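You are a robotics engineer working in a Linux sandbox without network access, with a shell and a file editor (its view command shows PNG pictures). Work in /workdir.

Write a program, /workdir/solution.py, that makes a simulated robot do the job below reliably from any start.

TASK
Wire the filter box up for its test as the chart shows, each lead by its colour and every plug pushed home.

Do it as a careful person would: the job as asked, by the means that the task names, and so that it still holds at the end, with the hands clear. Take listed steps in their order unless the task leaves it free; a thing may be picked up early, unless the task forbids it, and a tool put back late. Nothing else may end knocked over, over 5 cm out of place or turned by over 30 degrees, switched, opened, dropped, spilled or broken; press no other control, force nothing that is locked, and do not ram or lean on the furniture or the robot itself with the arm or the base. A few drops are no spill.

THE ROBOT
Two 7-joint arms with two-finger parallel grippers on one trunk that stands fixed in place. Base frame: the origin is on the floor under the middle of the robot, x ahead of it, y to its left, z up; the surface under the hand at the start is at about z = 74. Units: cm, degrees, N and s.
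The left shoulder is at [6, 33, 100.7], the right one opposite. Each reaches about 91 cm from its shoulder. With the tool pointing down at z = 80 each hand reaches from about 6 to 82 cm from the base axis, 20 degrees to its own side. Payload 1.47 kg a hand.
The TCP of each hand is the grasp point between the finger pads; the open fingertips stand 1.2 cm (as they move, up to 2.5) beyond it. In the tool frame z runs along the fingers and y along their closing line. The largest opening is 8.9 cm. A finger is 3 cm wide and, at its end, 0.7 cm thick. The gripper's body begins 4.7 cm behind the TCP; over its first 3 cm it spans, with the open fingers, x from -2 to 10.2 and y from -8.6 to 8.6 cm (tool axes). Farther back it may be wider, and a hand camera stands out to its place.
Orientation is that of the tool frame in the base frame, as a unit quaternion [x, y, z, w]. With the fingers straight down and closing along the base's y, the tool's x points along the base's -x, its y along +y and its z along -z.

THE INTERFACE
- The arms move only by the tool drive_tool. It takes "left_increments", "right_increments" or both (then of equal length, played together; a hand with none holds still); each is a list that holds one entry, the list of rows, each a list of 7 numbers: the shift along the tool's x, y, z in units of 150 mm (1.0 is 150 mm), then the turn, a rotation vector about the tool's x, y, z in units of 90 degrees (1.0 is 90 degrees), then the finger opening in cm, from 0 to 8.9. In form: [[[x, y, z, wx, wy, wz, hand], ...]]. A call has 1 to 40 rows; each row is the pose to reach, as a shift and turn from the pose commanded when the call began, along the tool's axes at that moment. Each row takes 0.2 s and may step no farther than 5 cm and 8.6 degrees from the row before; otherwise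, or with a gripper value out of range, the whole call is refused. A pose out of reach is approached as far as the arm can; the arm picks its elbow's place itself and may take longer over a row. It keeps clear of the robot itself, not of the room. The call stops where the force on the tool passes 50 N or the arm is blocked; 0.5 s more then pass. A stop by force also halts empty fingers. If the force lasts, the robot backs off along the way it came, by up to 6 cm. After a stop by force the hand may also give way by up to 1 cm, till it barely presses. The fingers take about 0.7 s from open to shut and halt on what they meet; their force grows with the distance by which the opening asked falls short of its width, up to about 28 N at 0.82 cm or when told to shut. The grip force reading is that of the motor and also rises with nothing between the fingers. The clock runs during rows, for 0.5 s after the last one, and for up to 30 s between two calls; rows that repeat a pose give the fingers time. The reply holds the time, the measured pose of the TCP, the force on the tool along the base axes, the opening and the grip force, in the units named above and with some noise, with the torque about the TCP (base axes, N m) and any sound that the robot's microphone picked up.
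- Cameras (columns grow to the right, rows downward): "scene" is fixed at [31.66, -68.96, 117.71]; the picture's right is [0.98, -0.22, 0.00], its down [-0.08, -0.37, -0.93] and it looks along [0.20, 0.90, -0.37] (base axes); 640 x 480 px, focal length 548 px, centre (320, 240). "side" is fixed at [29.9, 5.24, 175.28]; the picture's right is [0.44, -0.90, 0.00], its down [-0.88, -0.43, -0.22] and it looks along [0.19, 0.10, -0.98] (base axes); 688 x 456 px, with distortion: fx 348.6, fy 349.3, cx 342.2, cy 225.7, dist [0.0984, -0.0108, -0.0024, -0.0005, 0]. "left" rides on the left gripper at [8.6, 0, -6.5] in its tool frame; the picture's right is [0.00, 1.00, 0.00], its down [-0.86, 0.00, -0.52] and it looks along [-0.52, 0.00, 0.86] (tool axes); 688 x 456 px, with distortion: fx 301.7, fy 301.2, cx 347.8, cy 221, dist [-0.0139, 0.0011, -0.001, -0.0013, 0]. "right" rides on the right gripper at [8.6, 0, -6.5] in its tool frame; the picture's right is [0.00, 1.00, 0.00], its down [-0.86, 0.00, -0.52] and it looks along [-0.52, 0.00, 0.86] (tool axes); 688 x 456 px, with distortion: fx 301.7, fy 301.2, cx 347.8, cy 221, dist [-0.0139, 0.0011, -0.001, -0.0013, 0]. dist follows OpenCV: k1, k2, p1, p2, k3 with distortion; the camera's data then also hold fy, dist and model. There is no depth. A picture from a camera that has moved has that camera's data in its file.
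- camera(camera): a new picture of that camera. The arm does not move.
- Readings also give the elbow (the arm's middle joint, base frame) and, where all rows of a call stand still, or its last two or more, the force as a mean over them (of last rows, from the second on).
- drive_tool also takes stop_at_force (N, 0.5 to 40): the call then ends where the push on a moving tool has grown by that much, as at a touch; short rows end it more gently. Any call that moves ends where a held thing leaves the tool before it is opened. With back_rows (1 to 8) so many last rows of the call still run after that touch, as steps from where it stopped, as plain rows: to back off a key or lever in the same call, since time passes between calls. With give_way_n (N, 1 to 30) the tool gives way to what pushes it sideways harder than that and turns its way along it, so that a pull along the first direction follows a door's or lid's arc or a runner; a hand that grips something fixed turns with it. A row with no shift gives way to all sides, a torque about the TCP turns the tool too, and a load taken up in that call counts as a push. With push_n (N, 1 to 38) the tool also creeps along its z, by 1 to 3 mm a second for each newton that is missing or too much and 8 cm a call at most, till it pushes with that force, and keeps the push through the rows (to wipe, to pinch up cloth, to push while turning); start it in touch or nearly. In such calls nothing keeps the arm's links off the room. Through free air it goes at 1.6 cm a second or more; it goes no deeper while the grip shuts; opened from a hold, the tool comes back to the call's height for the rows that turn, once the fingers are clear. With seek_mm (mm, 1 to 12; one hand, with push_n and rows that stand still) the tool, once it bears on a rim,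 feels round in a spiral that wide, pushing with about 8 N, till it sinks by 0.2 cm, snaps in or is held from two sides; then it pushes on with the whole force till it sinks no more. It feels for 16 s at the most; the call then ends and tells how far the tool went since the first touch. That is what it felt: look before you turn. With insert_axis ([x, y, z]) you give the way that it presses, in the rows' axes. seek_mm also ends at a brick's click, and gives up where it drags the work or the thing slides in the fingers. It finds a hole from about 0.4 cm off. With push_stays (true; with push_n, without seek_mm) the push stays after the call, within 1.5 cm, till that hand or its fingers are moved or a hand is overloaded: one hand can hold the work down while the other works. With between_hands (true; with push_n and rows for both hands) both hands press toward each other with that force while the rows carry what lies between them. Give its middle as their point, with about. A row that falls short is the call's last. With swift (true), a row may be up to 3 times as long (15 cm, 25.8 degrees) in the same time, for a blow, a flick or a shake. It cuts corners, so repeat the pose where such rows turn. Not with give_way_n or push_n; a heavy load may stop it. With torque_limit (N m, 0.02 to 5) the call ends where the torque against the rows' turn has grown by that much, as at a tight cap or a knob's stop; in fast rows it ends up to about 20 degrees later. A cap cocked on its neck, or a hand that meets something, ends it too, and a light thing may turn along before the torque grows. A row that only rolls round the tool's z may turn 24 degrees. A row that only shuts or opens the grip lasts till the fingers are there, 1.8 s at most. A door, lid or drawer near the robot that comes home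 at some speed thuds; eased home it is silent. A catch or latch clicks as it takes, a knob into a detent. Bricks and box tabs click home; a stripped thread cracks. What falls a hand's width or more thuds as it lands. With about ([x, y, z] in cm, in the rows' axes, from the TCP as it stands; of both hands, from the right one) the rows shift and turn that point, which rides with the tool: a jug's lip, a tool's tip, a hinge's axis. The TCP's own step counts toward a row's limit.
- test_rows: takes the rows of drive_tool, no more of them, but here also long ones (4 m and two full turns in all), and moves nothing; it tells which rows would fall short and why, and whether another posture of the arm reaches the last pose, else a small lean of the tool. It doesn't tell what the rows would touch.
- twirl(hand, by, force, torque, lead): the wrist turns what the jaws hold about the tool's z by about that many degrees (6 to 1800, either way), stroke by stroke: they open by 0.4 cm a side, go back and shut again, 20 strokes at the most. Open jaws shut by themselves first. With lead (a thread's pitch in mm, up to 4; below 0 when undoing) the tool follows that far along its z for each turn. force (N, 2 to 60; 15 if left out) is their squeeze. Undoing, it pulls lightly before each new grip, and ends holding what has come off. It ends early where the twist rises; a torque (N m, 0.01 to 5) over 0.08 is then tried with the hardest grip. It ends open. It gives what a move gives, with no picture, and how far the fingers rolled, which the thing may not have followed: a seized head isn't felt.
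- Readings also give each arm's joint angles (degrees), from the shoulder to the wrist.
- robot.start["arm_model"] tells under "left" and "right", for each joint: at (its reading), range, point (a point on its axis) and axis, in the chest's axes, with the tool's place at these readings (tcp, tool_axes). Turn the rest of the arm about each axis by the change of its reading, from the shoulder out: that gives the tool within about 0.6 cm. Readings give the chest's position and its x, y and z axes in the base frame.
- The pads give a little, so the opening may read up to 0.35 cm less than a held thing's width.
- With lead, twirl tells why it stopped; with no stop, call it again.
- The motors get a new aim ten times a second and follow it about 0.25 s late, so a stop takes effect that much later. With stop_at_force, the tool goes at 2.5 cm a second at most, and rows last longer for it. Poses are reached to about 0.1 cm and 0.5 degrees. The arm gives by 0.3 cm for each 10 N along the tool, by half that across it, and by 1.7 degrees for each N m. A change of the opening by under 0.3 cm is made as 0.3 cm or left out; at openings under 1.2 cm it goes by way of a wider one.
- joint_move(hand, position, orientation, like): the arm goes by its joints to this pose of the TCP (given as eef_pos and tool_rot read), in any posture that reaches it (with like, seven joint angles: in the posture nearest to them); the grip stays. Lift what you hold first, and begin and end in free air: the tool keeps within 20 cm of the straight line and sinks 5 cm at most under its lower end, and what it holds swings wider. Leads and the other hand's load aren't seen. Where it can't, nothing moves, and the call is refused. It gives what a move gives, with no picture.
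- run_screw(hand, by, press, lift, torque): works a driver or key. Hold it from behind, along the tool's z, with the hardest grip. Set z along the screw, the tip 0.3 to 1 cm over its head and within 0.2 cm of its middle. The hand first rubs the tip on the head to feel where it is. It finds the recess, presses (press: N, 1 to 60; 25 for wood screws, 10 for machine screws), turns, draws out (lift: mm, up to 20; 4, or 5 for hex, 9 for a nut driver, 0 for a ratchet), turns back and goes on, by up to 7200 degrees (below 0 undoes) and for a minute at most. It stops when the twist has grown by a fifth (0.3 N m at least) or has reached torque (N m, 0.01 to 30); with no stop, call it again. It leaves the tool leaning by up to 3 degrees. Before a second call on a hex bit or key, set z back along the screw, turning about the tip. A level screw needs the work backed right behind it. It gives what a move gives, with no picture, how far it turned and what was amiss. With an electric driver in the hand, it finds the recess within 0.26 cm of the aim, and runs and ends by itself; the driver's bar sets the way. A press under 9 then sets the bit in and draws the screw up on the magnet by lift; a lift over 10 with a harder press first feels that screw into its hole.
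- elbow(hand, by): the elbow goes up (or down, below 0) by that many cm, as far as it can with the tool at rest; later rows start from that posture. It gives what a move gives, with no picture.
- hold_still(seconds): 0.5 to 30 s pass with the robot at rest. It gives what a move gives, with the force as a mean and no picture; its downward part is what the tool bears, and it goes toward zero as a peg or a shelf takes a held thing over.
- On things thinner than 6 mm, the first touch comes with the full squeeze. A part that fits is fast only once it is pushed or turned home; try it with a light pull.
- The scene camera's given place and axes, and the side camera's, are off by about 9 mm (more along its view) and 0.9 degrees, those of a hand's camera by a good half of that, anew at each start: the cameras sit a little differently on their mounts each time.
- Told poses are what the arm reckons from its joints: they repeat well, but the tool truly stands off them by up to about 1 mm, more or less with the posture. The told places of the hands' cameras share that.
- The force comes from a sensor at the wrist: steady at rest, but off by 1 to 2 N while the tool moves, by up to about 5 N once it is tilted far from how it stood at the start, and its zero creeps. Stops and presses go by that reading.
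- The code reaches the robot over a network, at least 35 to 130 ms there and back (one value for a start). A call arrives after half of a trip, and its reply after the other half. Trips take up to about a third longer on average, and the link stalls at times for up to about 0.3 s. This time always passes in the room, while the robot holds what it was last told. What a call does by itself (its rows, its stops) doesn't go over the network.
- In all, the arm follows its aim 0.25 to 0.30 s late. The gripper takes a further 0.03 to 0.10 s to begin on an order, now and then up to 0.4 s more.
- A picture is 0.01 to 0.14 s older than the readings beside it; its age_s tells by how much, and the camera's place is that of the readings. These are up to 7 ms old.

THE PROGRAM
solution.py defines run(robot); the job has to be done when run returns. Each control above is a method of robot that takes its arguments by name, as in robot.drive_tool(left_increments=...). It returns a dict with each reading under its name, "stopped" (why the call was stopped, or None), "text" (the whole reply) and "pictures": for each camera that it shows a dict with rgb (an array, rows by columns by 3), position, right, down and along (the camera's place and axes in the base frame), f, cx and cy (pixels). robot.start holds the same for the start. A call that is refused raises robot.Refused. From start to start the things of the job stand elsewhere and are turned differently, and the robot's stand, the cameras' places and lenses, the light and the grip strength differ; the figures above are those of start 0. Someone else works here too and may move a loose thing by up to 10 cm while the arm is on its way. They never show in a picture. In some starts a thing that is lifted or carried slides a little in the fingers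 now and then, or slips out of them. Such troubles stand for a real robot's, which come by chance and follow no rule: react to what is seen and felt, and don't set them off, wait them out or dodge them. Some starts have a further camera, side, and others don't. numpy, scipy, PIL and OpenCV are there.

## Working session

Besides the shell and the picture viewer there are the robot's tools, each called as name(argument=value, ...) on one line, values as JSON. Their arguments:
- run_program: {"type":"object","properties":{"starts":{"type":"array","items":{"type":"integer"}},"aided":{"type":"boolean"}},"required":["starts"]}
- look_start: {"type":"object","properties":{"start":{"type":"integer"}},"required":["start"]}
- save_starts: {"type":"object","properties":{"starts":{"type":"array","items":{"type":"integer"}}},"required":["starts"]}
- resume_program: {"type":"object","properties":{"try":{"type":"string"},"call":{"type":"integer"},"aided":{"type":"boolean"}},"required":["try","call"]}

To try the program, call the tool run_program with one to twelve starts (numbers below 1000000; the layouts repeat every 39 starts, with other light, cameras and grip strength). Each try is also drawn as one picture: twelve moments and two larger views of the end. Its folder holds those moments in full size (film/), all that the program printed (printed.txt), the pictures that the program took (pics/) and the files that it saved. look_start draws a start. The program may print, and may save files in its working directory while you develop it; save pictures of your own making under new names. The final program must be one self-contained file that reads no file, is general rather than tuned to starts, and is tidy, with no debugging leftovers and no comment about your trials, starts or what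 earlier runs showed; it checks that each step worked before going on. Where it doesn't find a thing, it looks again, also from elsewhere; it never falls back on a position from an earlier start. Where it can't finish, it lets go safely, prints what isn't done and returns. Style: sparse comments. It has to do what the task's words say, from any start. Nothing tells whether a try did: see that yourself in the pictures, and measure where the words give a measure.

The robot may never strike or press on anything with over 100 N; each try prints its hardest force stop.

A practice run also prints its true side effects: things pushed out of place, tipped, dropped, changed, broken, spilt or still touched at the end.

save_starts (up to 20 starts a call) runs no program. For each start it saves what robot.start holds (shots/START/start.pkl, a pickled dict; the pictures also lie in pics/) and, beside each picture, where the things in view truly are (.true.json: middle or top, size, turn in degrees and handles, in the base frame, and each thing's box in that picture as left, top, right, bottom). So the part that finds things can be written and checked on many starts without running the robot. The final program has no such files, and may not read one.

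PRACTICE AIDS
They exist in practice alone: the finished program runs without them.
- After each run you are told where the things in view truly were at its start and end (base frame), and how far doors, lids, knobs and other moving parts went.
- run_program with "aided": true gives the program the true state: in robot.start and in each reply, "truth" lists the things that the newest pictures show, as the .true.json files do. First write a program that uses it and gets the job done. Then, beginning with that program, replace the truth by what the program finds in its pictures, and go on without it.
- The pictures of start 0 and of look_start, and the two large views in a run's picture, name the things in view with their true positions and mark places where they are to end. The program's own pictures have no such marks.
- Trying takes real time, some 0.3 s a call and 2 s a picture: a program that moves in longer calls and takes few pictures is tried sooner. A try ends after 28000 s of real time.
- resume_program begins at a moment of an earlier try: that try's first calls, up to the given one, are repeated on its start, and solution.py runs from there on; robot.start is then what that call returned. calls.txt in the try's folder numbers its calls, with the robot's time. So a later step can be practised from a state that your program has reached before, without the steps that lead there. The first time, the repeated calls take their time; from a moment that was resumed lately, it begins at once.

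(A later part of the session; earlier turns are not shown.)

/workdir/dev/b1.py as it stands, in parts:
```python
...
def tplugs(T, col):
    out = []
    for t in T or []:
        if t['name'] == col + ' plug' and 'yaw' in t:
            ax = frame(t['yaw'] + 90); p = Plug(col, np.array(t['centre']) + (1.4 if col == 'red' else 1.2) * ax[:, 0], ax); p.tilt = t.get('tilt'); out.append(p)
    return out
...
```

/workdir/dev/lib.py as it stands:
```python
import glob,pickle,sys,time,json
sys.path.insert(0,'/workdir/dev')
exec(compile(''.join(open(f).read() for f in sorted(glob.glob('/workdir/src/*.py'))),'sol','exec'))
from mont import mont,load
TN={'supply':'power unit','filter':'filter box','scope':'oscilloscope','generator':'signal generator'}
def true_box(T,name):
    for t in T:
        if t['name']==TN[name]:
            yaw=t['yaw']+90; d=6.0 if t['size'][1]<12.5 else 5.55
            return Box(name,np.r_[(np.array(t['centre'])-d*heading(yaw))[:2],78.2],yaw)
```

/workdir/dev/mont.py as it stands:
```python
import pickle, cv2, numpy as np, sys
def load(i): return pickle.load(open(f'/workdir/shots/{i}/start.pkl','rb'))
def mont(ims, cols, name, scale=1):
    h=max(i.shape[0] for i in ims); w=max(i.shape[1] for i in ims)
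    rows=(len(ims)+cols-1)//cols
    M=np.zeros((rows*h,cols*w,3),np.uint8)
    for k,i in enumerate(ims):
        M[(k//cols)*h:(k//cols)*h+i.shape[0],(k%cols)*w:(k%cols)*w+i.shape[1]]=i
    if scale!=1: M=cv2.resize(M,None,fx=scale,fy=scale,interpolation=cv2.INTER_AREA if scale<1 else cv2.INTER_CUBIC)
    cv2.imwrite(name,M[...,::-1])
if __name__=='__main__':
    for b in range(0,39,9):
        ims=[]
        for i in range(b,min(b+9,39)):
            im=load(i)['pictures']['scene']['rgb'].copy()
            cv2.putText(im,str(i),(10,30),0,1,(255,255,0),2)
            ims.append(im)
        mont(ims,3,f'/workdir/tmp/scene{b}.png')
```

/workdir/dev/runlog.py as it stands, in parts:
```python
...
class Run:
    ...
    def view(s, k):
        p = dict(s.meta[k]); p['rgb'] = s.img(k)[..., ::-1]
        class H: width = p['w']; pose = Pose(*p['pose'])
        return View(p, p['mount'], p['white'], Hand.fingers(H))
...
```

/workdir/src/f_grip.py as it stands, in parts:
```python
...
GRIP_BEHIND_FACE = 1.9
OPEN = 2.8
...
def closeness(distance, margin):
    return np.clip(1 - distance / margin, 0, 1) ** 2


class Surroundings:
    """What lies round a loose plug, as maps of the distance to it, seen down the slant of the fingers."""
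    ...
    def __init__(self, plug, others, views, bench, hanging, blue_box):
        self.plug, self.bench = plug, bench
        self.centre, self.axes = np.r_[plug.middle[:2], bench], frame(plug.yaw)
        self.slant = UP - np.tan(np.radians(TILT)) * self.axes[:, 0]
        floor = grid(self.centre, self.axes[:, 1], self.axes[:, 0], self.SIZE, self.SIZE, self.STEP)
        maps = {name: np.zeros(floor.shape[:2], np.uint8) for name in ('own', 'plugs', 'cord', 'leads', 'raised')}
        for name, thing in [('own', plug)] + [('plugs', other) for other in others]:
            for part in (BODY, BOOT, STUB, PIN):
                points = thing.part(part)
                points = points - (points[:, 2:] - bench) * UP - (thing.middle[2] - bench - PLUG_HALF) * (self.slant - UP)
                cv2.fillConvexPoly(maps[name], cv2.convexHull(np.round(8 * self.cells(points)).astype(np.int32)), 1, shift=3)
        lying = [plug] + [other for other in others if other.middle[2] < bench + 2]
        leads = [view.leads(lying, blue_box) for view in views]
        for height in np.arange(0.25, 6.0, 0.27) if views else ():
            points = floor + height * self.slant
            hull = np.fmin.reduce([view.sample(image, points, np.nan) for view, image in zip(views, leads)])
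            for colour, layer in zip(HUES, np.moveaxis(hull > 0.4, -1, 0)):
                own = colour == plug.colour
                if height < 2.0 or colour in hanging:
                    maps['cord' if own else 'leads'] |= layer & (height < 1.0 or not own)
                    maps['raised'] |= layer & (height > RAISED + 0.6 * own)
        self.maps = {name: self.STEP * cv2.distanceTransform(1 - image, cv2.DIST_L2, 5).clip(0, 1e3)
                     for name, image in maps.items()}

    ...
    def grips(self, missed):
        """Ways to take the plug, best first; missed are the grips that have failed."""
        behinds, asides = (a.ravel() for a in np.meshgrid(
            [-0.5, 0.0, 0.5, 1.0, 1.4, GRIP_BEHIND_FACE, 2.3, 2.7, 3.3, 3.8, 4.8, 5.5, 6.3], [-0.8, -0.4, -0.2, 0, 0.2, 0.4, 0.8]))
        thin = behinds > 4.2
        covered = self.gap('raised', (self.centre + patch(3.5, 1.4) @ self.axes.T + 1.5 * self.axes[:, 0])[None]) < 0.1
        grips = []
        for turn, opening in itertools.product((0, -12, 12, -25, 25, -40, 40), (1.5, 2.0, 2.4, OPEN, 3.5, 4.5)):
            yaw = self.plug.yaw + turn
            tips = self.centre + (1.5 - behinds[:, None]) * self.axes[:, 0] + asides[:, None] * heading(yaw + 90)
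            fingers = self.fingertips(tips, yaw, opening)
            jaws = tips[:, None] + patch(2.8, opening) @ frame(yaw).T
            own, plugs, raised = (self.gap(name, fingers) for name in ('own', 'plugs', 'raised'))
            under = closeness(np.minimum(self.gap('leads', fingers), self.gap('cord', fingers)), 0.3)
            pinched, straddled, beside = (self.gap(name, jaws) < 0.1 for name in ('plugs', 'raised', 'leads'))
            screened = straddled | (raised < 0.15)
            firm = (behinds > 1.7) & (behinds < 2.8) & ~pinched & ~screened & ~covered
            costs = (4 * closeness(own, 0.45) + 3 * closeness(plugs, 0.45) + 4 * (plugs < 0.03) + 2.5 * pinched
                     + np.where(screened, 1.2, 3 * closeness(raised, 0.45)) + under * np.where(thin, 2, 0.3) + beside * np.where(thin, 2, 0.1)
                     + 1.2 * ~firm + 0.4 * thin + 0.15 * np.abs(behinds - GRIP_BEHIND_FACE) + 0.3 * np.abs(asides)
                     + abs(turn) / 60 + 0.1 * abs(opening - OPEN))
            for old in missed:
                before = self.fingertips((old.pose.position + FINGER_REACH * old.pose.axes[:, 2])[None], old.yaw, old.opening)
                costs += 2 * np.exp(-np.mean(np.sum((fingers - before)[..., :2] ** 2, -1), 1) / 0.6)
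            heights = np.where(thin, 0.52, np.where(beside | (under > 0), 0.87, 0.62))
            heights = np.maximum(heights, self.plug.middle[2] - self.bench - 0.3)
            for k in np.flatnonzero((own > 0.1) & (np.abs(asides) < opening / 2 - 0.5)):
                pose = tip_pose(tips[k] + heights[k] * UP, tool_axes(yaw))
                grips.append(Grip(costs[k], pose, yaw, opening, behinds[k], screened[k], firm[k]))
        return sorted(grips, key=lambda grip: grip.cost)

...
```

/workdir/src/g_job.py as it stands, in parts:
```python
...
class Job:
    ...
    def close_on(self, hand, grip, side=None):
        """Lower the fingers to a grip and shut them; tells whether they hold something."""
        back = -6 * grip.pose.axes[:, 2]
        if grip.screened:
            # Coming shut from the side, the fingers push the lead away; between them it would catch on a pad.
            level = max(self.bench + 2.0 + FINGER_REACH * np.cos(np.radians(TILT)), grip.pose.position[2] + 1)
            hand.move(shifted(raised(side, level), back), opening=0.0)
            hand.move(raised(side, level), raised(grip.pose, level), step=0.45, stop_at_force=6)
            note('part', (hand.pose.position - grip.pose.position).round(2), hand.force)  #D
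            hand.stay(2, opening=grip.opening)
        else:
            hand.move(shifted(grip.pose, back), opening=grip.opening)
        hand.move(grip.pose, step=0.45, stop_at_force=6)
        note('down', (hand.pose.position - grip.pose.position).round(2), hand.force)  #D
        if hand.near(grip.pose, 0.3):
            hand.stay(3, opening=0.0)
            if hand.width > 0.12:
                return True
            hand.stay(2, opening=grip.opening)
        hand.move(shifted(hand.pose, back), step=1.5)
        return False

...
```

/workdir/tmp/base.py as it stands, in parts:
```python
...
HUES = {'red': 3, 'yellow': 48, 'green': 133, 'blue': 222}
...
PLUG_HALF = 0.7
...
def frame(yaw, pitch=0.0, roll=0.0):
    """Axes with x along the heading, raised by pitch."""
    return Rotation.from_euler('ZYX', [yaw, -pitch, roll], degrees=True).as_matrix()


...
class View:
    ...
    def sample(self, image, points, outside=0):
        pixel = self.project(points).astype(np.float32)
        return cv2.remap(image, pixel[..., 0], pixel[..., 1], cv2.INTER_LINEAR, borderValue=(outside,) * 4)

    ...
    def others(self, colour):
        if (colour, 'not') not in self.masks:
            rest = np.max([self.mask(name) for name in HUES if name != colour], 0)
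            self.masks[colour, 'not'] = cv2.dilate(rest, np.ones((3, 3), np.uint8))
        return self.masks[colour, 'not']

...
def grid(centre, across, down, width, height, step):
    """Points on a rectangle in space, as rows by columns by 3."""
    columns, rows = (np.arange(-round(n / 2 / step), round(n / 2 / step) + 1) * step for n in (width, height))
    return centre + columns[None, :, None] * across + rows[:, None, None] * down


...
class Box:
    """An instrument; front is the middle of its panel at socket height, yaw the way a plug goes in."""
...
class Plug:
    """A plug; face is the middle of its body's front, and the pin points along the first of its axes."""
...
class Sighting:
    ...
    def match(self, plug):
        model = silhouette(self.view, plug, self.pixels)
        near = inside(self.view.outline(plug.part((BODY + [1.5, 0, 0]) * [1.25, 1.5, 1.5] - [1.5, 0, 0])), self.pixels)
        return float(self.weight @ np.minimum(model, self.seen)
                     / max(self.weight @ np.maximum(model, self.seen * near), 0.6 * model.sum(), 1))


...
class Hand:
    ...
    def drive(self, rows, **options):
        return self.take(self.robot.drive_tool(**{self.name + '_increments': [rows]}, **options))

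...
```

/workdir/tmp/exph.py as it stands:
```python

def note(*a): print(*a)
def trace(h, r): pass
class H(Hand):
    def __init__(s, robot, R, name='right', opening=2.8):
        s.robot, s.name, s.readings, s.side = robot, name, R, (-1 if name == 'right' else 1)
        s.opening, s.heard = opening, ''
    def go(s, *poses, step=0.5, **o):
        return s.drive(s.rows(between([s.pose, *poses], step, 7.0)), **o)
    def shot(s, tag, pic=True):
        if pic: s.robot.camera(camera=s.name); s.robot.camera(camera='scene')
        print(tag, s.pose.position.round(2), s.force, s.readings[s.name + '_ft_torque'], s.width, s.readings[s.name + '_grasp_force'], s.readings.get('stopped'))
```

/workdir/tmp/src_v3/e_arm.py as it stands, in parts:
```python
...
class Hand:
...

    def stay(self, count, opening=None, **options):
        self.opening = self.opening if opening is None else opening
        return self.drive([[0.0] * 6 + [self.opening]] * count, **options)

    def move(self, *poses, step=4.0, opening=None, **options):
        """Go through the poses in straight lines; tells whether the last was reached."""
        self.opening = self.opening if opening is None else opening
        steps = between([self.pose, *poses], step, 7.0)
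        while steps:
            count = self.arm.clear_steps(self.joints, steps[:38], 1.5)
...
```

View /workdir/tmp/v.png

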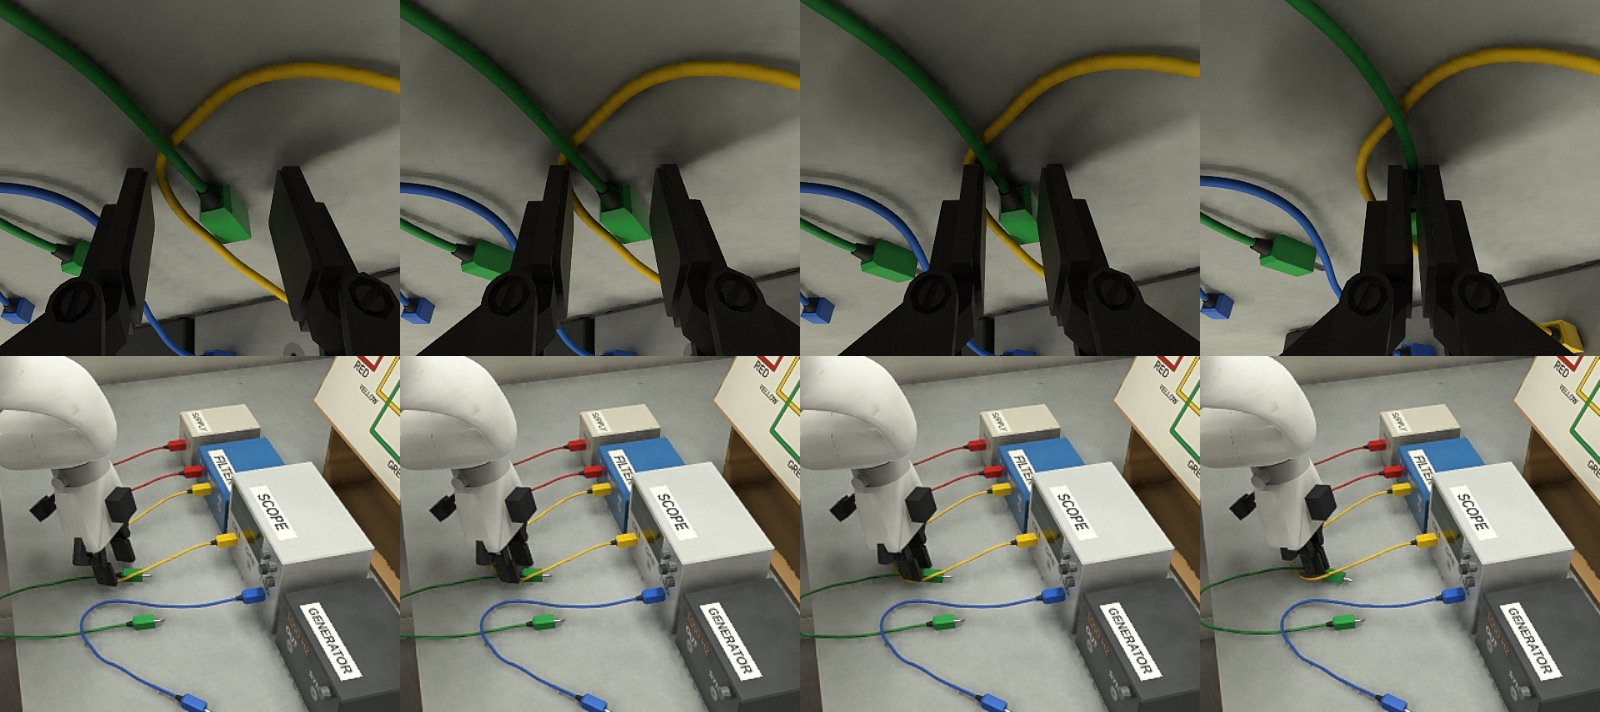

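```bash
cd /workdir && for f in runs/01[6-9]_*/notes.txt runs/023_*/notes.txt; do grep -h -A5 "grip c.*firm 0" $f | grep -E "grip c|regrip|drag|shut|NOT YET|stopped" | sed -E 's/\[[0-9]+\|[0-9]+\] //; s/err.*//' | cut -c1-75 | awk -v f=$(basename $(dirname $f)) '/^grip/{printf "\n%s %s", f, $0; next} {printf " | %s", $0}'; done | sed -E 's/(regrip [-0-9. ]+)\[[^]]*\] y[-0-9]+ p[-0-9.]+/\1/; s/(shut w[0-9.]+) .*/\1/' | cut -c1-200
```

```text
017_start11 grip c2.9 turn 0 open 3.5 behind 1.9 clean 0 firm 0 | drag [ 6.1 -5.1  0. ] 0.2 0 [-1.1  2.4 -0.1] | NOT YET ('filter', 'OUT')
017_start11 grip c1.4 turn 0 open 2.8 behind 3.3 clean 1 firm 0 | drag [-2.3  1.9  0. ] 0.2 0 [-0.3 -0.1 -0.3] | regrip 3.2 0.0  m0.89  | shut w1.40
017_start11 grip c3.2 turn 0 open 4.5 behind 2.7 clean 0 firm 0 | drag [ 1.4 -7.9  0. ] 0.2 0 [0.3 1.7 0. ] | NOT YET ('scope', 'CH A')
017_start17 grip c2.7 turn -25 open 2.8 behind 6.3 clean 1 firm 0 | drag [-7.5 -2.7  0. ] 0.2 0 [ 1.  -0.3  0.3] | regrip 5.8 1.3  m0.85  | shut w1.43
017_start20 grip c1.5 turn 0 open 2.4 behind 0.5 clean 1 firm 0 | drag [4.5 0.  0. ] 2.2 0 [ 0.2 -0.1 -0.3] | regrip 0.7 0.2  m0.93  | shut w1.41
017_start26 grip c1.8 turn 11 open 2.8 behind 3.8 clean 1 firm 0 | drag [-1.  -5.9  0. ] 0.2 0 [0.2 0.3 0.2] | regrip 3.1 -1.3  m0.78  | shut w1.40
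017_start9 grip c3.0 turn 0 open 4.5 behind 1.9 clean 0 firm 0 | drag [ 1.  -5.9  0. ] 0.2 0 [0.6 0.7 0.1] | NOT YET ('scope', 'CH A')
017_start9 grip c1.7 turn 0 open 2.4 behind 3.8 clean 1 firm 0 | drag [0.8 4.4 0. ] 0.2 0 [ 0.  -0.3  0.6] | regrip 5.2 0.7  m0.81  | shut w1.40
017_start9 grip c1.4 turn 0 open 2.8 behind 3.3 clean 1 firm 0 | drag [ 3.4 -2.9  0. ] 0.2 0 [0.2 0.  0.1] | regrip 3.4 0.1  m0.95  | shut w1.40
018_start19 grip c1.2 turn 0 open 2.8 behind 1.9 clean 1 firm 0 | drag [ 2.3 -3.9  0. ] 0.2 0 [0.1 0.4 0.1] | regrip 2.8 -0.2  m0.87  | shut w1.39
018_start21 grip c1.6 turn 0 open 2.4 behind -0.5 clean 1 firm 0 | drag [6. 0. 0.] 0.2 0 [ 0.1 -0.1 -0.8] | regrip -0.6 -0.2  m0.94  | shut w1.40
018_start32 grip c2.3 turn 0 open 1.5 behind 5.5 clean 1 firm 0 | drag [-7.5 -2.7  0. ] 0.2 0 [-0.2  0.  -0.3] | regrip 6.4 -0.7  m0.92  | shut w1.40
019_start391 grip c1.2 turn 0 open 2.8 behind 1.9 clean 1 firm 0 | drag [ 2.3 -3.9  0. ] 0.2 0 [-0.4  0.  -0.2] | regrip 2.1 0.0  m0.93  | shut w1.39
019_start393 grip c2.3 turn 0 open 2.8 behind 6.3 clean 1 firm 0 | drag [1.  5.9 0. ] 0.2 0 [-0.1 -0.4  0.6] | regrip 6.3 -0.5  m0.91  | shut w1.41
019_start394 grip c1.9 turn -25 open 3.5 behind 1.0 clean 1 firm 0 | drag [-1.4  7.9  0. ] 0.2 0 [-0.2 -0.6 -0.1] | regrip 1.2 0.1  m0.63  | shut w1.39
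019_start395 grip c1.4 turn 0 open 2.8 behind 0.5 clean 1 firm 0 | drag [4.6 3.9 0. ] 0.2 0 [-0.6 -0.3  0.2] | regrip 0.7 -0.1  m0.84  | shut w1.45
019_start397 grip c2.1 turn 0 open 2.0 behind 4.8 clean 1 firm 0 | drag [-1.  -5.9  0. ] 0.2 0 [ 0.   0.  -0.4] | regrip 4.5 -0.3  m0.84  | shut w1.40
019_start402 grip c2.8 turn 0 open 2.8 behind 1.9 clean 0 firm 0 | drag [-1.4 -7.9  0. ] 0.2 0 [ 0.3  1.5 -0.1] | NOT YET ('generator', 'OUT')
019_start402 grip c2.8 turn 0 open 2.0 behind 6.3 clean 1 firm 0 | drag [0.8 4.4 0. ] 0.2 0 [ 0.1 -0.2  0.3] | regrip 6.3 -0.1  m0.94  | shut w1.40
019_start403 grip c1.9 turn 0 open 2.4 behind -0.5 clean 1 firm 0 | drag [-6.  0.  0.] 2.2 0 [ 0.8 -1.1 -0.7] | regrip -0.5 0.1  m0.94  | shut w1.40
019_start405 grip c2.0 turn 0 open 2.8 behind 4.8 clean 1 firm 0 | drag [1.  5.9 0. ] 0.2 0 [-0.1 -0.1  0.2] | regrip 5.1 1.4  m0.69  | shut w1.44
019_start417 grip c3.1 turn 0 open 4.5 behind 1.9 clean 0 firm 0 | drag [-1.4  7.9  0. ] 0.2 0 [ 0.2 -1.3 -0.1] | NOT YET ('filter', 'OUT')
023_start11 grip c2.5 turn 0 open 2.8 behind 1.9 screened 1 firm 0 | drag [ 6.1 -5.1  0.2] 0.2 [-0.7 -0.2 -0.2] | regrip 1.2 -0.3  m0.90  | shut w1.40
023_start395 grip c2.4 turn -25 open 4.5 behind 3.8 screened 0 firm 0 |   > r stopped in row 2 (right hand): the force on the tool passed its limit | drag [6.1 5.1 0. ] 0.2 [ 0.1 -0.2  0.1] | regrip 3
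023_start397 grip c2.1 turn 0 open 2.0 behind 4.8 screened 0 firm 0 | drag [-1.1 -5.9  0.2] 0.2 [0.3 0.2 0. ] | regrip 4.6 -0.3  m0.85  | shut w1.40
023_start402 grip c2.5 turn 0 open 2.8 behind 1.9 screened 1 firm 0 | drag [-1.4 -7.8  0.2] 0.2 [-0.1  0.4 -0.2] | regrip 2.0 -0.2  m0.86  | shut w1.40
023_start417 grip c2.7 turn 0 open 2.8 behind 1.9 screened 1 firm 0 | drag [-2.3 -1.8  2.2] 2.2 [ 0.4  0.  -0.4] | regrip 2.5 0.5  m0.75  | shut w1.39
023_start417 grip c2.3 turn 0 open 2.4 behind 6.3 screened 0 firm 0 | drag [-8.   0.1  0.2] 0.2 [0.2 0.7 0.1] | regrip 7.6 1.4  m0.91  | NOT YET ('scope', 'TRIG')
023_start417 grip c1.2 turn 0 open 2.8 behind 1.9 screened 0 firm 0 | drag [-2.9 -1.   0.1] 0.2 [-0.6  0.4 -0.3] | regrip 2.7 0.9  m0.78  | shut w1.39
023_start9 grip c2.7 turn 0 open 4.5 behind 1.9 screened 1 firm 0 | drag [ 4.  -7.   0.2] 0.2 [0.2 0.7 0. ] | regrip 2.0 -0.1  m0.92 
023_start9 grip c2.5 turn -12 open 2.8 behind 6.3 screened 0 firm 0 | drag [-4.  -7.   0.1] 0.2 [-0.2  0.3  0.3] | regrip 6.7 0.9  m0.75 
023_start9 grip c1.4 turn 0 open 2.4 behind 2.7 screened 0 firm 0 | drag [ 3.5 -2.8  0. ] 0.2 [ 0.  -0.1  0.4] | regrip 2.9 0.0  m0.93  | shut w1.40
```

```bash
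cd /workdir && cat > tmp/exp4.py <<'EOF'
def run(robot):
    R = dict(robot.start)
    R.update(robot.hold_still(seconds=0.5))
    h = H(robot, R, 'right', 4.5)
    h.shot('start', False)
    h.drive([[0.0] * 6 + [o] for o in (1.6, 0, 0, 0)]); h.shot('two', False)
EOF
cat tmp/base.py tmp/exph.py tmp/exp4.py > solution.py
```

```text
(no output)
```

resume_program(try="023_start395", call=149)

```text
start 395: the program ran to its end; ended at 251 s after 2 calls; force stops 0; side effects: rig green lead a is still touched; rig yellow lead is still touched; rig green lead is still touched; picture: runs/025_start395/film.png
truly, at the start (base frame, cm): red lead middle [40.4, 12.9, 74.3]; red plug middle [51.2, 19.5, 74.7], turned -75.0 degrees; red plug middle [53.0, 12.6, 74.7], turned -75.0 degrees; yellow lead middle [41.9, -11.1, 74.4]; yellow plug middle [50.5, -2.0, 74.7], turned -64.0 degrees; yellow plug middle [54.9, -8.0, 74.7], turned -62.0 degrees; green lead middle [34.4, -13.0, 74.3]; green plug middle [46.9, -10.7, 74.7], turned -95.0 degrees; green plug middle [46.6, -17.7, 74.7], turned -94.0 degrees; blue lead middle [37.0, -26.1, 74.3]; blue plug middle [49.7, -24.1, 74.7], turned -97.0 degrees; blue plug middle [48.9, -31.2, 74.7], turned -97.0 degrees; power unit middle [67.6, 17.1, 78.2], turned -90.0 degrees; filter box middle [68.0, 4.0, 77.7], turned -90.0 degrees; oscilloscope middle [67.5, -14.0, 80.7], turned -90.0 degrees; signal generator middle [67.5, -32.5, 78.7], turned -90.0 degrees
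truly, at the end (base frame, cm): red lead middle [48.5, 12.5, 76.2]; red plug middle [60.2, 17.1, 78.2], turned -90.0 degrees; red plug middle [60.6, 8.8, 78.3], turned -90.0 degrees; yellow lead middle [49.0, -3.6, 76.2]; yellow plug middle [60.9, 4.0, 78.2], turned -90.0 degrees; yellow plug middle [60.9, -8.4, 78.2], turned -90.0 degrees; green lead middle [35.2, -10.4, 74.4]; green plug middle [47.1, -9.2, 74.9], turned -126.0 degrees; green plug middle [46.6, -17.7, 74.7], turned -95.0 degrees; blue lead middle [45.5, -19.2, 75.3]; blue plug middle [60.8, -19.6, 78.2], turned -90.0 degrees; blue plug middle [49.3, -31.7, 74.7], turned -133.0 degrees; oscilloscope middle [67.6, -14.0, 80.7], turned -90.0 degrees; filter box middle [68.1, 4.0, 77.7], turned -90.0 degrees; power unit middle [67.7, 17.1, 78.2], turned -90.0 degrees; signal generator middle [67.5, -32.5, 78.7], turned -90.0 degrees
start [44.29 -7.48 77.2 ] [0.1 0.1 0.1] [-0.01, 0.03, 0.01] 4.49 0.0 None
two [44.33 -7.33 77.58] [-1.8  0.2  6.4] [-0.04, -0.06, -0.01] 0.28 25.5 None
```

```bash
cd /workdir && grep -n -A22 "open 4.5 behind 1.9 screened 1" runs/023_start9/notes.txt | cut -c1-170; ls runs/023_start9/*.png; python - <<'EOF'
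import pickle
L=pickle.load(open('/workdir/runs/023_start9/log.pkl','rb')); print(len(L))
EOF
```

```text
77:[176|32] grip c2.7 turn 0 open 4.5 behind 1.9 screened 1 firm 0
78-[185|32] part [ 0.02 -0.03  1.18] [-0.1  0.1  0.1]
79-[188|32] down [ 0.    0.04 -0.02] [-0.3 -0.1  0.2]
80-[193|32] drag [ 4.  -7.   0.2] 0.2 [0.2 0.7 0. ]
81-[196|32] TRUTH lead green lead [ 2.5 -4.3 -0.1]
82-[196|33] regrip 2.0 -0.1 [49.64  7.33 74.71] y17 p0.0 m0.92 err [-0.01 -0.02  0.01] 0 tilt 90
83-[198|34] shut w1.40 [-1.9  -0.03  3.11] [49.85  7.32 74.64] y17 p-2.5 m0.56 err [-0.01 -0.05 -0.06] 0 tilt 90
84-[203|34] carry True [-0.1 -0.4  0. ] 1.4
85-[203|34] TRUTH lead green lead [ 4.4 -2.1  1.4]
86-[203|35] held [-0.02  0.05 -0.05] [52.    6.53 78.16] y0 p0.6 m0.61 err [-0.    0.01  0.06] 0 tilt 92
87-[203|35] no hole
88-[208|35] carry True [ 0.3  0.9 -1.8] 1.4
89-[208|35] TRUTH lead green lead [2.6 1.4 5.6]
90-[208|36] high look
91-[208|36] box scope [56.96  0.97 78.21] -0.1 err [-0.09 -0.03] -0.1
92-[212|36] carry True [ 0.  -0.6  0.1] 1.4
93-[212|36] TRUTH lead green lead [-0.8  0.6 -5.2]
94-[212|37] held [ 0.02 -0.09  0.07] [52.06  6.47 78.17] y0 p-0.3 m0.63 err [ 0.06 -0.03 -0.03] 0 tilt 92
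95-[212|37] no hole
96-[217|37] carry True [ 0.2  0.7 -1.5] 1.4
97-[217|37] TRUTH lead green lead [ 0.7 -0.5  5.1]
98-[217|38] high look
99-[217|38] box scope [56.94  0.95 78.21] 0.1 err [-0.11 -0.05] 0.1
runs/023_start9/film.png
runs/023_start9/map32.png
runs/023_start9/map61.png
runs/023_start9/map68.png
82
```

```bash
cd /workdir && cat > tmp/pics.py <<'EOF'
import cv2,numpy as np,glob,sys
d='/workdir/runs/%s/'%sys.argv[1]
fs=[f for f in sorted(glob.glob(d+'pics/*.png')) if not f.split('/')[-1].startswith('000')]
ims=[]
for a in sys.argv[2:]:
    ims.append(cv2.resize(cv2.imread(d+a+'.png'),(456,456))[50:406] if a.startswith('map') else cv2.imread(fs[int(a)])[100:456,120:576])
while len(ims)%3: ims.append(np.zeros_like(ims[0]))
cv2.imwrite('/workdir/tmp/v.png',np.vstack([np.hstack(ims[i:i+3]) for i in range(0,len(ims),3)]))
EOF
python tmp/pics.py 023_start9 map32 30 33 34 35 36
```

```text
(no output)
```

View /workdir/tmp/v.png

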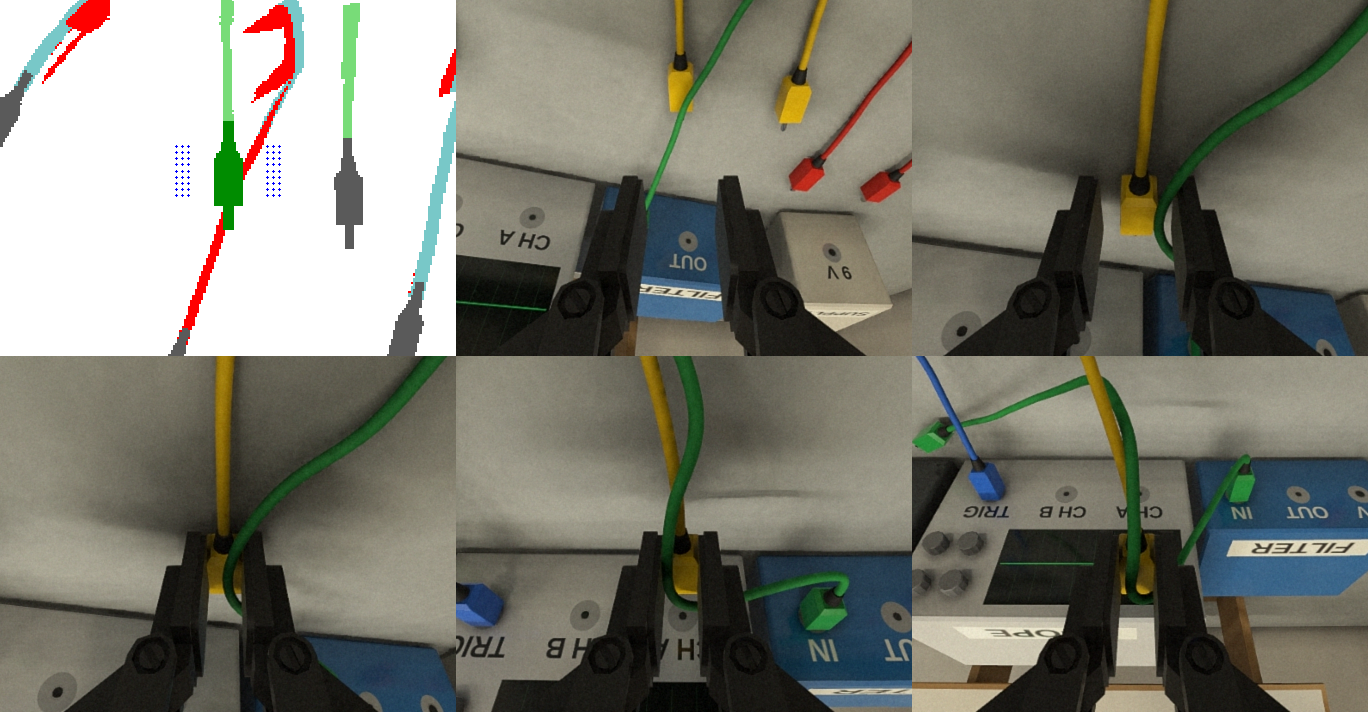

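```bash
cd /workdir && cp -r src tmp/src_v4 && ls dev && cat dev/maps.py | head -60
```

```text
aid.py
b1.py
b2.py
b3.py
base0.py
build.sh
c1.py
creep.py
e1.py
e2.py
e3.py
e4.py
e5.py
e6.py
e7.py
final.py
g1.py
geo.py
hook.py
kin.py
lib.py
m2.py
maps.py
mont.py
n.sh
p1.py
p2.py
p3.py
p4.py
p5.py
r1.py
r2.py
runlog.py
show.py
t1.py
t2.py
t3.py
t4.py
top.py
x1.py
from runlog import *
r = Run(sys.argv[1]); ims = []
for a in sys.argv[2:]:
    if a.startswith('m'):
        im = np.zeros((456, 688, 3), np.uint8); im[:, :456] = cv2.imread(r.d + '/map%s.png' % a[1:])
    else: im = r.img(int(a))
    cv2.putText(im, a, (5, 22), 0, 0.8, (255, 0, 255), 2); ims.append(cv2.resize(im, (516, 342), interpolation=cv2.INTER_AREA))
montage(ims, 3, '/workdir/tmp/m.png')
```

```bash
cd /workdir && cat dev/runlog.py dev/t4.py
```

```text
import pickle, glob, os, sys, numpy as np, cv2
from lib import *
class Run:
    def __init__(s, d):
        s.d = glob.glob('/workdir/runs/%s*' % d)[0] if not os.path.isdir(d) else d
        s.meta = pickle.load(open(s.d + '/log.pkl', 'rb'))
        fs = [f for f in glob.glob(s.d + '/pics/*.png') if not os.path.basename(f).startswith('000_')]
        s.files = sorted(fs, key=lambda f: int(os.path.basename(f).split('_')[0]))
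    def img(s, k): return cv2.imread(s.files[k])
    def view(s, k):
        p = dict(s.meta[k]); p['rgb'] = s.img(k)[..., ::-1]
        class H: width = p['w']; pose = Pose(*p['pose'])
        return View(p, p['mount'], p['white'], Hand.fingers(H))
def montage(ims, cols, path, flip=False):
    ims = [cv2.rotate(i, cv2.ROTATE_180) if flip else i for i in ims]
    while len(ims) % cols: ims.append(np.zeros_like(ims[0]))
    cv2.imwrite(path, np.vstack([np.hstack(ims[i:i + cols]) for i in range(0, len(ims), cols)]))
if __name__ == '__main__':
    r = Run(sys.argv[1]); ks = [int(a) for a in sys.argv[2:]]
    ims = []
    for k in ks:
        im = cv2.rotate(r.img(k), cv2.ROTATE_180) if False else r.img(k)
        cv2.putText(im, str(k), (5, 22), 0, 0.8, (255, 0, 255), 2); ims.append(im)
    montage(ims, 2 if len(ims) > 1 else 1, '/workdir/tmp/m.png')
from runlog import *
import lib, re
from b1 import tplugs
lib.note = lambda *a: print('   ', *a)
ims = []
for run in sys.argv[1:]:
    r = Run(run); ks = []
    for l in open(r.d + '/notes.txt'):
        m = re.match(r'\[\d+\|(\d+)\] (\S+)', l)
        if m and m[2] in ('loose', 'rear'): ks.append(int(m[1]))
        if m and m[2] == '==': break
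    views = [r.view(k) for k in ks]
    loose = {}
    for c in HUES:
        ps = []
        for k in ks:
            for p in tplugs(r.meta[k]['truth'], c):
                if all(np.linalg.norm(p.face - q.face) > 0.5 for q in ps): ps.append(p)
        loose[c] = sorted(ps, key=lambda p: -p.face[1])
    print(run, ks); t = time.time()
    print('  ', [(u.colour, loose[u.colour].index(u), l.colour, loose[l.colour].index(l), x) for u, l, x in crossed_ends(views, loose, 74.0)], round(time.time() - t, 1))
    c = np.mean([p.at(-9) for ps in loose.values() for p in ps], 0); c[2] = 74.3
    pts = grid(c, heading(-90), heading(180), 78, 36, 0.1); out = np.zeros(pts.shape, np.float32); best = np.zeros(pts.shape[:2])
    for v in views:
        s = v.scale(pts) * (v.sample(v.blind.astype(np.uint8), pts, 1) == 0); out[s > best] = v.sample(v.rgb, pts)[s > best]; best = np.maximum(best, s)
    out = np.ascontiguousarray(out.astype(np.uint8)[..., ::-1])
    for col, ps in loose.items():
        if len(ps) == 2:
            for q in trace_lead(views, *ps, 74.0)[0][::6]: cv2.circle(out, (int(390 - (q[1] - c[1]) * 10), int(180 - (q[0] - c[0]) * 10)), 1, (255, 255, 255), -1)
    cv2.putText(out, run, (5, 22), 0, 0.6, (255, 0, 255), 2); ims.append(out)
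montage(ims, 2, '/workdir/tmp/m.png')
```

```bash
cd /workdir && python - <<'EOF'
import re
def sub(path, a, b):
    s = open(path).read(); assert s.count(a) == 1, (path, a, s.count(a)); open(path, 'w').write(s.replace(a, b))
f = 'src/f_grip.py'
sub(f, "                    maps['cord' if own else 'leads'] |= layer & (height < 1.0 or not own)\n",
       "                    maps['cord' if own else 'leads'] |= layer & (height < (1.0 if own else 1.4))\n")
sub(f, """            [-0.5, 0.0, 0.5, 1.0, 1.4, GRIP_BEHIND_FACE, 2.3, 2.7, 3.3, 3.8, 4.8, 5.5, 6.3], [-0.8, -0.4, -0.2, 0, 0.2, 0.4, 0.8]))""",
       """            [-0.5, 0.0, 0.5, 1.0, 1.4, GRIP_BEHIND_FACE, 2.3, 2.7, 3.2, 4.8, 5.5, 6.3],
            [-0.8, -0.4, -0.2, 0, 0.2, 0.4, 0.8]))""")
sub(f, """            costs = (4 * closeness(own, 0.45) + 3 * closeness(plugs, 0.45) + 4 * (plugs < 0.03) + 2.5 * pinched
                     + np.where(screened, 1.2, 3 * closeness(raised, 0.45)) + under * np.where(thin, 2, 0.3) + beside * np.where(thin, 2, 0.1)
                     + 1.2 * ~firm + 0.4 * thin + 0.15 * np.abs(behinds - GRIP_BEHIND_FACE) + 0.3 * np.abs(asides)
                     + abs(turn) / 60 + 0.1 * abs(opening - OPEN))
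""", """            costs = (4 * closeness(own, 0.45) + 3 * closeness(plugs, 0.45) + 4 * (plugs < 0.03) + 2.5 * pinched
                     + np.where(screened, 1.2, 3 * closeness(raised, 0.45))
                     + np.where(thin, 2 * (under + beside), 0.3 * under + (0.1 + screened) * beside)
                     + 1.2 * ~firm + 0.4 * thin + 0.15 * np.abs(behinds - GRIP_BEHIND_FACE) + 0.3 * np.abs(asides)
                     + abs(turn) / 60 + 0.1 * abs(opening - OPEN))
""")
f = 'src/e_arm.py'
sub(f, """    def stay(self, count, opening=None, **options):
        self.opening = self.opening if opening is None else opening
        return self.drive([[0.0] * 6 + [self.opening]] * count, **options)
""", """    def stay(self, count, opening=None, **options):
        self.opening = self.opening if opening is None else opening
        return self.drive([[0.0] * 6 + [self.opening]] * count, **options)

    def shut(self):
        \"\"\"In two stages, so that the fingers meet a plug slowly.\"\"\"
        first, self.opening = min(self.opening, 2 * PLUG_HALF + 0.2), 0.0
        self.drive([[0.0] * 6 + [opening] for opening in (first, 0.0, 0.0, 0.0)])
""")
f = 'src/g_job.py'
sub(f, """            hand.stay(3, opening=0.0)
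            if hand.width > 0.12:""", """            hand.shut()
            if hand.width > 0.12:""")
sub(f, """            hand.stay(3, opening=0.0)
            behind = GRIP""", """            hand.shut()
            behind = GRIP""")
EOF
cat dev/lib.py | head -20
cat > dev/t5.py <<'EOF'
from runlog import *
import lib, re
rows = []
for d in sorted(glob.glob('/workdir/runs/01[6-9]_*') + glob.glob('/workdir/runs/023_*')):
    r = Run(d); col = None
    for l in open(d + '/notes.txt'):
        m = re.search(r"== \(.*?\) (\w+)", l)
        if m: col = m[1]
        m = re.match(r'\[\d+\|(\d+)\] shut w([\d.]+) \[.*?\] \[(.*?)\] y(-?\d+) p(-?[\d.]+) m([\d.]+)', l)
        if m:
            v = r.view(int(m[1])); p = Plug(col, [float(x) for x in m[3].split()], frame(float(m[4]), float(m[5])))
            top = grid(p.middle + PLUG_HALF * p.axes[:, 2], p.axes[:, 0], p.axes[:, 1], 2.6, 1.0, 0.1)
            rows.append((round(float(v.sample(v.others(col), top).mean()), 3), os.path.basename(d), int(m[1]), float(m[6])))
rows.sort(reverse=True); print(len(rows)); print(*rows[:8], sep='\n')
EOF
cd dev && python t5.py
```

```text
import glob,pickle,sys,time,json
sys.path.insert(0,'/workdir/dev')
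exec(compile(''.join(open(f).read() for f in sorted(glob.glob('/workdir/src/*.py'))),'sol','exec'))
from mont import mont,load
TN={'supply':'power unit','filter':'filter box','scope':'oscilloscope','generator':'signal generator'}
def true_box(T,name):
    for t in T:
        if t['name']==TN[name]:
            yaw=t['yaw']+90; d=6.0 if t['size'][1]<12.5 else 5.55
            return Box(name,np.r_[(np.array(t['centre'])-d*heading(yaw))[:2],78.2],yaw)Traceback (most recent call last):
  File "/workdir/dev/t5.py", line 5, in <module>
    r = Run(d); col = None
  File "/workdir/dev/runlog.py", line 6, in __init__
    s.meta = pickle.load(open(s.d + '/log.pkl', 'rb'))
                         ~~~~^^^^^^^^^^^^^^^^^^^^^^^^
FileNotFoundError: [Errno 2] No such file or directory: '/workdir/runs/016_start2/log.pkl'
```

```bash
cd /workdir/dev && sed -i "s/01\[6-9\]/01[7-9]/" t5.py && python t5.py
cat > t6.py <<'EOF'
# recompute best grips for logged hard cases with current costs
from runlog import *
import lib, re
from b1 import tplugs
for d in sorted(glob.glob('/workdir/runs/01[7-9]_*') + glob.glob('/workdir/runs/023_*')):
    r = Run(d); col = None; solid = None
    for l in open(d + '/notes.txt'):
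        m = re.search(r"== \(.*?\) (\w+)", l)
        if m: col = m[1]; solid = None
        m = re.match(r'\[\d+\|(\d+)\] solid \[(.*?)\] y(-?\d+) p(-?[\d.]+) m([\d.]+)', l)
        if m: solid = m
        if 'grip c' in l and 'firm 0' in l and solid:
            k = int(solid[1]); views = [r.view(j) for j in (k - 2, k - 1, k)]
            p = Plug(col, [float(x) for x in solid[2].split()], frame(float(solid[3]), float(solid[4])))
            T = r.meta[k]['truth']; al = [q for c in HUES for q in tplugs(T, c)]
            others = [q for q in al if np.linalg.norm(q.middle - p.middle) > 1]
            fb = true_box(T, 'filter') or true_box(r.meta[k-1]['truth'], 'filter') or Box('filter', [200, 0, 78], 0)
            S = Surroundings(p, others, views, 74.0, {q.colour for q in al if q.face[2] > 77}, fb)
            g = S.grips([])[0]
            print(os.path.basename(d), k, l.split('] ')[1].strip()[5:], '=> c%.1f turn %d open %.1f behind %.1f scr %d firm %d' % (g.cost, g.yaw - p.yaw, g.opening, g.behind, g.screened, g.firm))
EOF
python t6.py
```

```text
259
(0.789, '019_start402', 31, 0.17)
(0.308, '023_start9', 34, 0.56)
(0.0, '023_start9', 70, 0.86)
(0.0, '023_start9', 63, 0.84)
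(0.0, '023_start9', 56, 0.88)
(0.0, '023_start9', 49, 0.88)
(0.0, '023_start9', 45, 0.87)
(0.0, '023_start9', 27, 0.88)
017_start11 32 c2.9 turn 0 open 3.5 behind 1.9 clean 0 firm 0 => c2.5 turn 0 open 2.8 behind 1.0 scr 1 firm 0
017_start11 35 c1.4 turn 0 open 2.8 behind 3.3 clean 1 firm 0 => c1.4 turn 0 open 2.8 behind 3.2 scr 0 firm 0
017_start11 41 c3.2 turn 0 open 4.5 behind 2.7 clean 0 firm 0 => c2.9 turn 0 open 2.4 behind -0.5 scr 1 firm 0
017_start17 56 c2.7 turn -25 open 2.8 behind 6.3 clean 1 firm 0 => c3.1 turn 0 open 2.4 behind -0.5 scr 1 firm 0
017_start20 28 c1.5 turn 0 open 2.4 behind 0.5 clean 1 firm 0 => c1.4 turn 25 open 4.5 behind 1.9 scr 0 firm 1
017_start26 24 c1.8 turn 11 open 2.8 behind 3.8 clean 1 firm 0 => c2.2 turn 0 open 2.0 behind 4.8 scr 0 firm 0
017_start9 32 c3.0 turn 0 open 4.5 behind 1.9 clean 0 firm 0 => c2.6 turn 0 open 2.8 behind 0.5 scr 1 firm 0
017_start9 48 c1.7 turn 0 open 2.4 behind 3.8 clean 1 firm 0 => c2.1 turn 0 open 2.8 behind 4.8 scr 0 firm 0
017_start9 55 c1.4 turn 0 open 2.8 behind 3.3 clean 1 firm 0 => c1.4 turn 0 open 2.8 behind 3.2 scr 0 firm 0
018_start19 41 c1.2 turn 0 open 2.8 behind 1.9 clean 1 firm 0 => c1.2 turn 0 open 2.8 behind 1.9 scr 0 firm 0
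018_start21 50 c1.6 turn 0 open 2.4 behind -0.5 clean 1 firm 0 => c1.6 turn 0 open 2.4 behind -0.5 scr 0 firm 0
018_start32 36 c2.3 turn 0 open 1.5 behind 5.5 clean 1 firm 0 => c2.3 turn 0 open 1.5 behind 5.5 scr 0 firm 0
019_start391 50 c1.2 turn 0 open 2.8 behind 1.9 clean 1 firm 0 => c1.2 turn 0 open 2.8 behind 1.9 scr 0 firm 0
019_start393 49 c2.3 turn 0 open 2.8 behind 6.3 clean 1 firm 0 => c2.3 turn 0 open 2.0 behind 6.3 scr 0 firm 0
019_start394 32 c1.9 turn -25 open 3.5 behind 1.0 clean 1 firm 0 => c1.9 turn -25 open 3.5 behind 1.0 scr 0 firm 0
019_start395 48 c1.4 turn 0 open 2.8 behind 0.5 clean 1 firm 0 => c1.4 turn 0 open 2.8 behind 0.5 scr 0 firm 0
019_start397 24 c2.1 turn 0 open 2.0 behind 4.8 clean 1 firm 0 => c2.1 turn 0 open 2.0 behind 4.8 scr 0 firm 0
019_start402 28 c2.8 turn 0 open 2.8 behind 1.9 clean 0 firm 0 => c2.4 turn 0 open 2.8 behind 1.9 scr 1 firm 0
019_start402 46 c2.8 turn 0 open 2.0 behind 6.3 clean 1 firm 0 => c2.4 turn 0 open 2.8 behind 1.9 scr 1 firm 0
019_start403 44 c1.9 turn 0 open 2.4 behind -0.5 clean 1 firm 0 => c1.6 turn 0 open 2.4 behind -0.5 scr 0 firm 0
019_start405 25 c2.0 turn 0 open 2.8 behind 4.8 clean 1 firm 0 => c2.0 turn 0 open 2.8 behind 4.8 scr 0 firm 0
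019_start417 29 c3.1 turn 0 open 4.5 behind 1.9 clean 0 firm 0 => c2.4 turn 0 open 2.8 behind 1.9 scr 1 firm 0
023_start11 32 c2.5 turn 0 open 2.8 behind 1.9 screened 1 firm 0 => c2.4 turn 0 open 2.8 behind 1.9 scr 1 firm 0
023_start395 40 c2.4 turn -25 open 4.5 behind 3.8 screened 0 firm 0 => c3.6 turn 0 open 3.5 behind 1.9 scr 1 firm 0
023_start397 24 c2.1 turn 0 open 2.0 behind 4.8 screened 0 firm 0 => c2.1 turn 0 open 2.0 behind 4.8 scr 0 firm 0
023_start402 28 c2.5 turn 0 open 2.8 behind 1.9 screened 1 firm 0 => c2.4 turn 0 open 2.8 behind 1.9 scr 1 firm 0
023_start417 29 c2.7 turn 0 open 2.8 behind 1.9 screened 1 firm 0 => c2.4 turn 0 open 2.8 behind 1.9 scr 1 firm 0
023_start417 48 c2.3 turn 0 open 2.4 behind 6.3 screened 0 firm 0 => c2.3 turn 0 open 2.4 behind 6.3 scr 0 firm 0
023_start417 57 c1.2 turn 0 open 2.8 behind 1.9 screened 0 firm 0 => c1.2 turn 0 open 2.8 behind 1.9 scr 0 firm 0
023_start9 32 c2.7 turn 0 open 4.5 behind 1.9 screened 1 firm 0 => c2.6 turn 0 open 2.8 behind 0.5 scr 1 firm 0
023_start9 61 c2.5 turn -12 open 2.8 behind 6.3 screened 0 firm 0 => c1.5 turn 0 open 2.4 behind 0.0 scr 0 firm 0
023_start9 68 c1.4 turn 0 open 2.4 behind 2.7 screened 0 firm 0 => c1.4 turn 0 open 2.4 behind 2.7 scr 0 firm 0
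```

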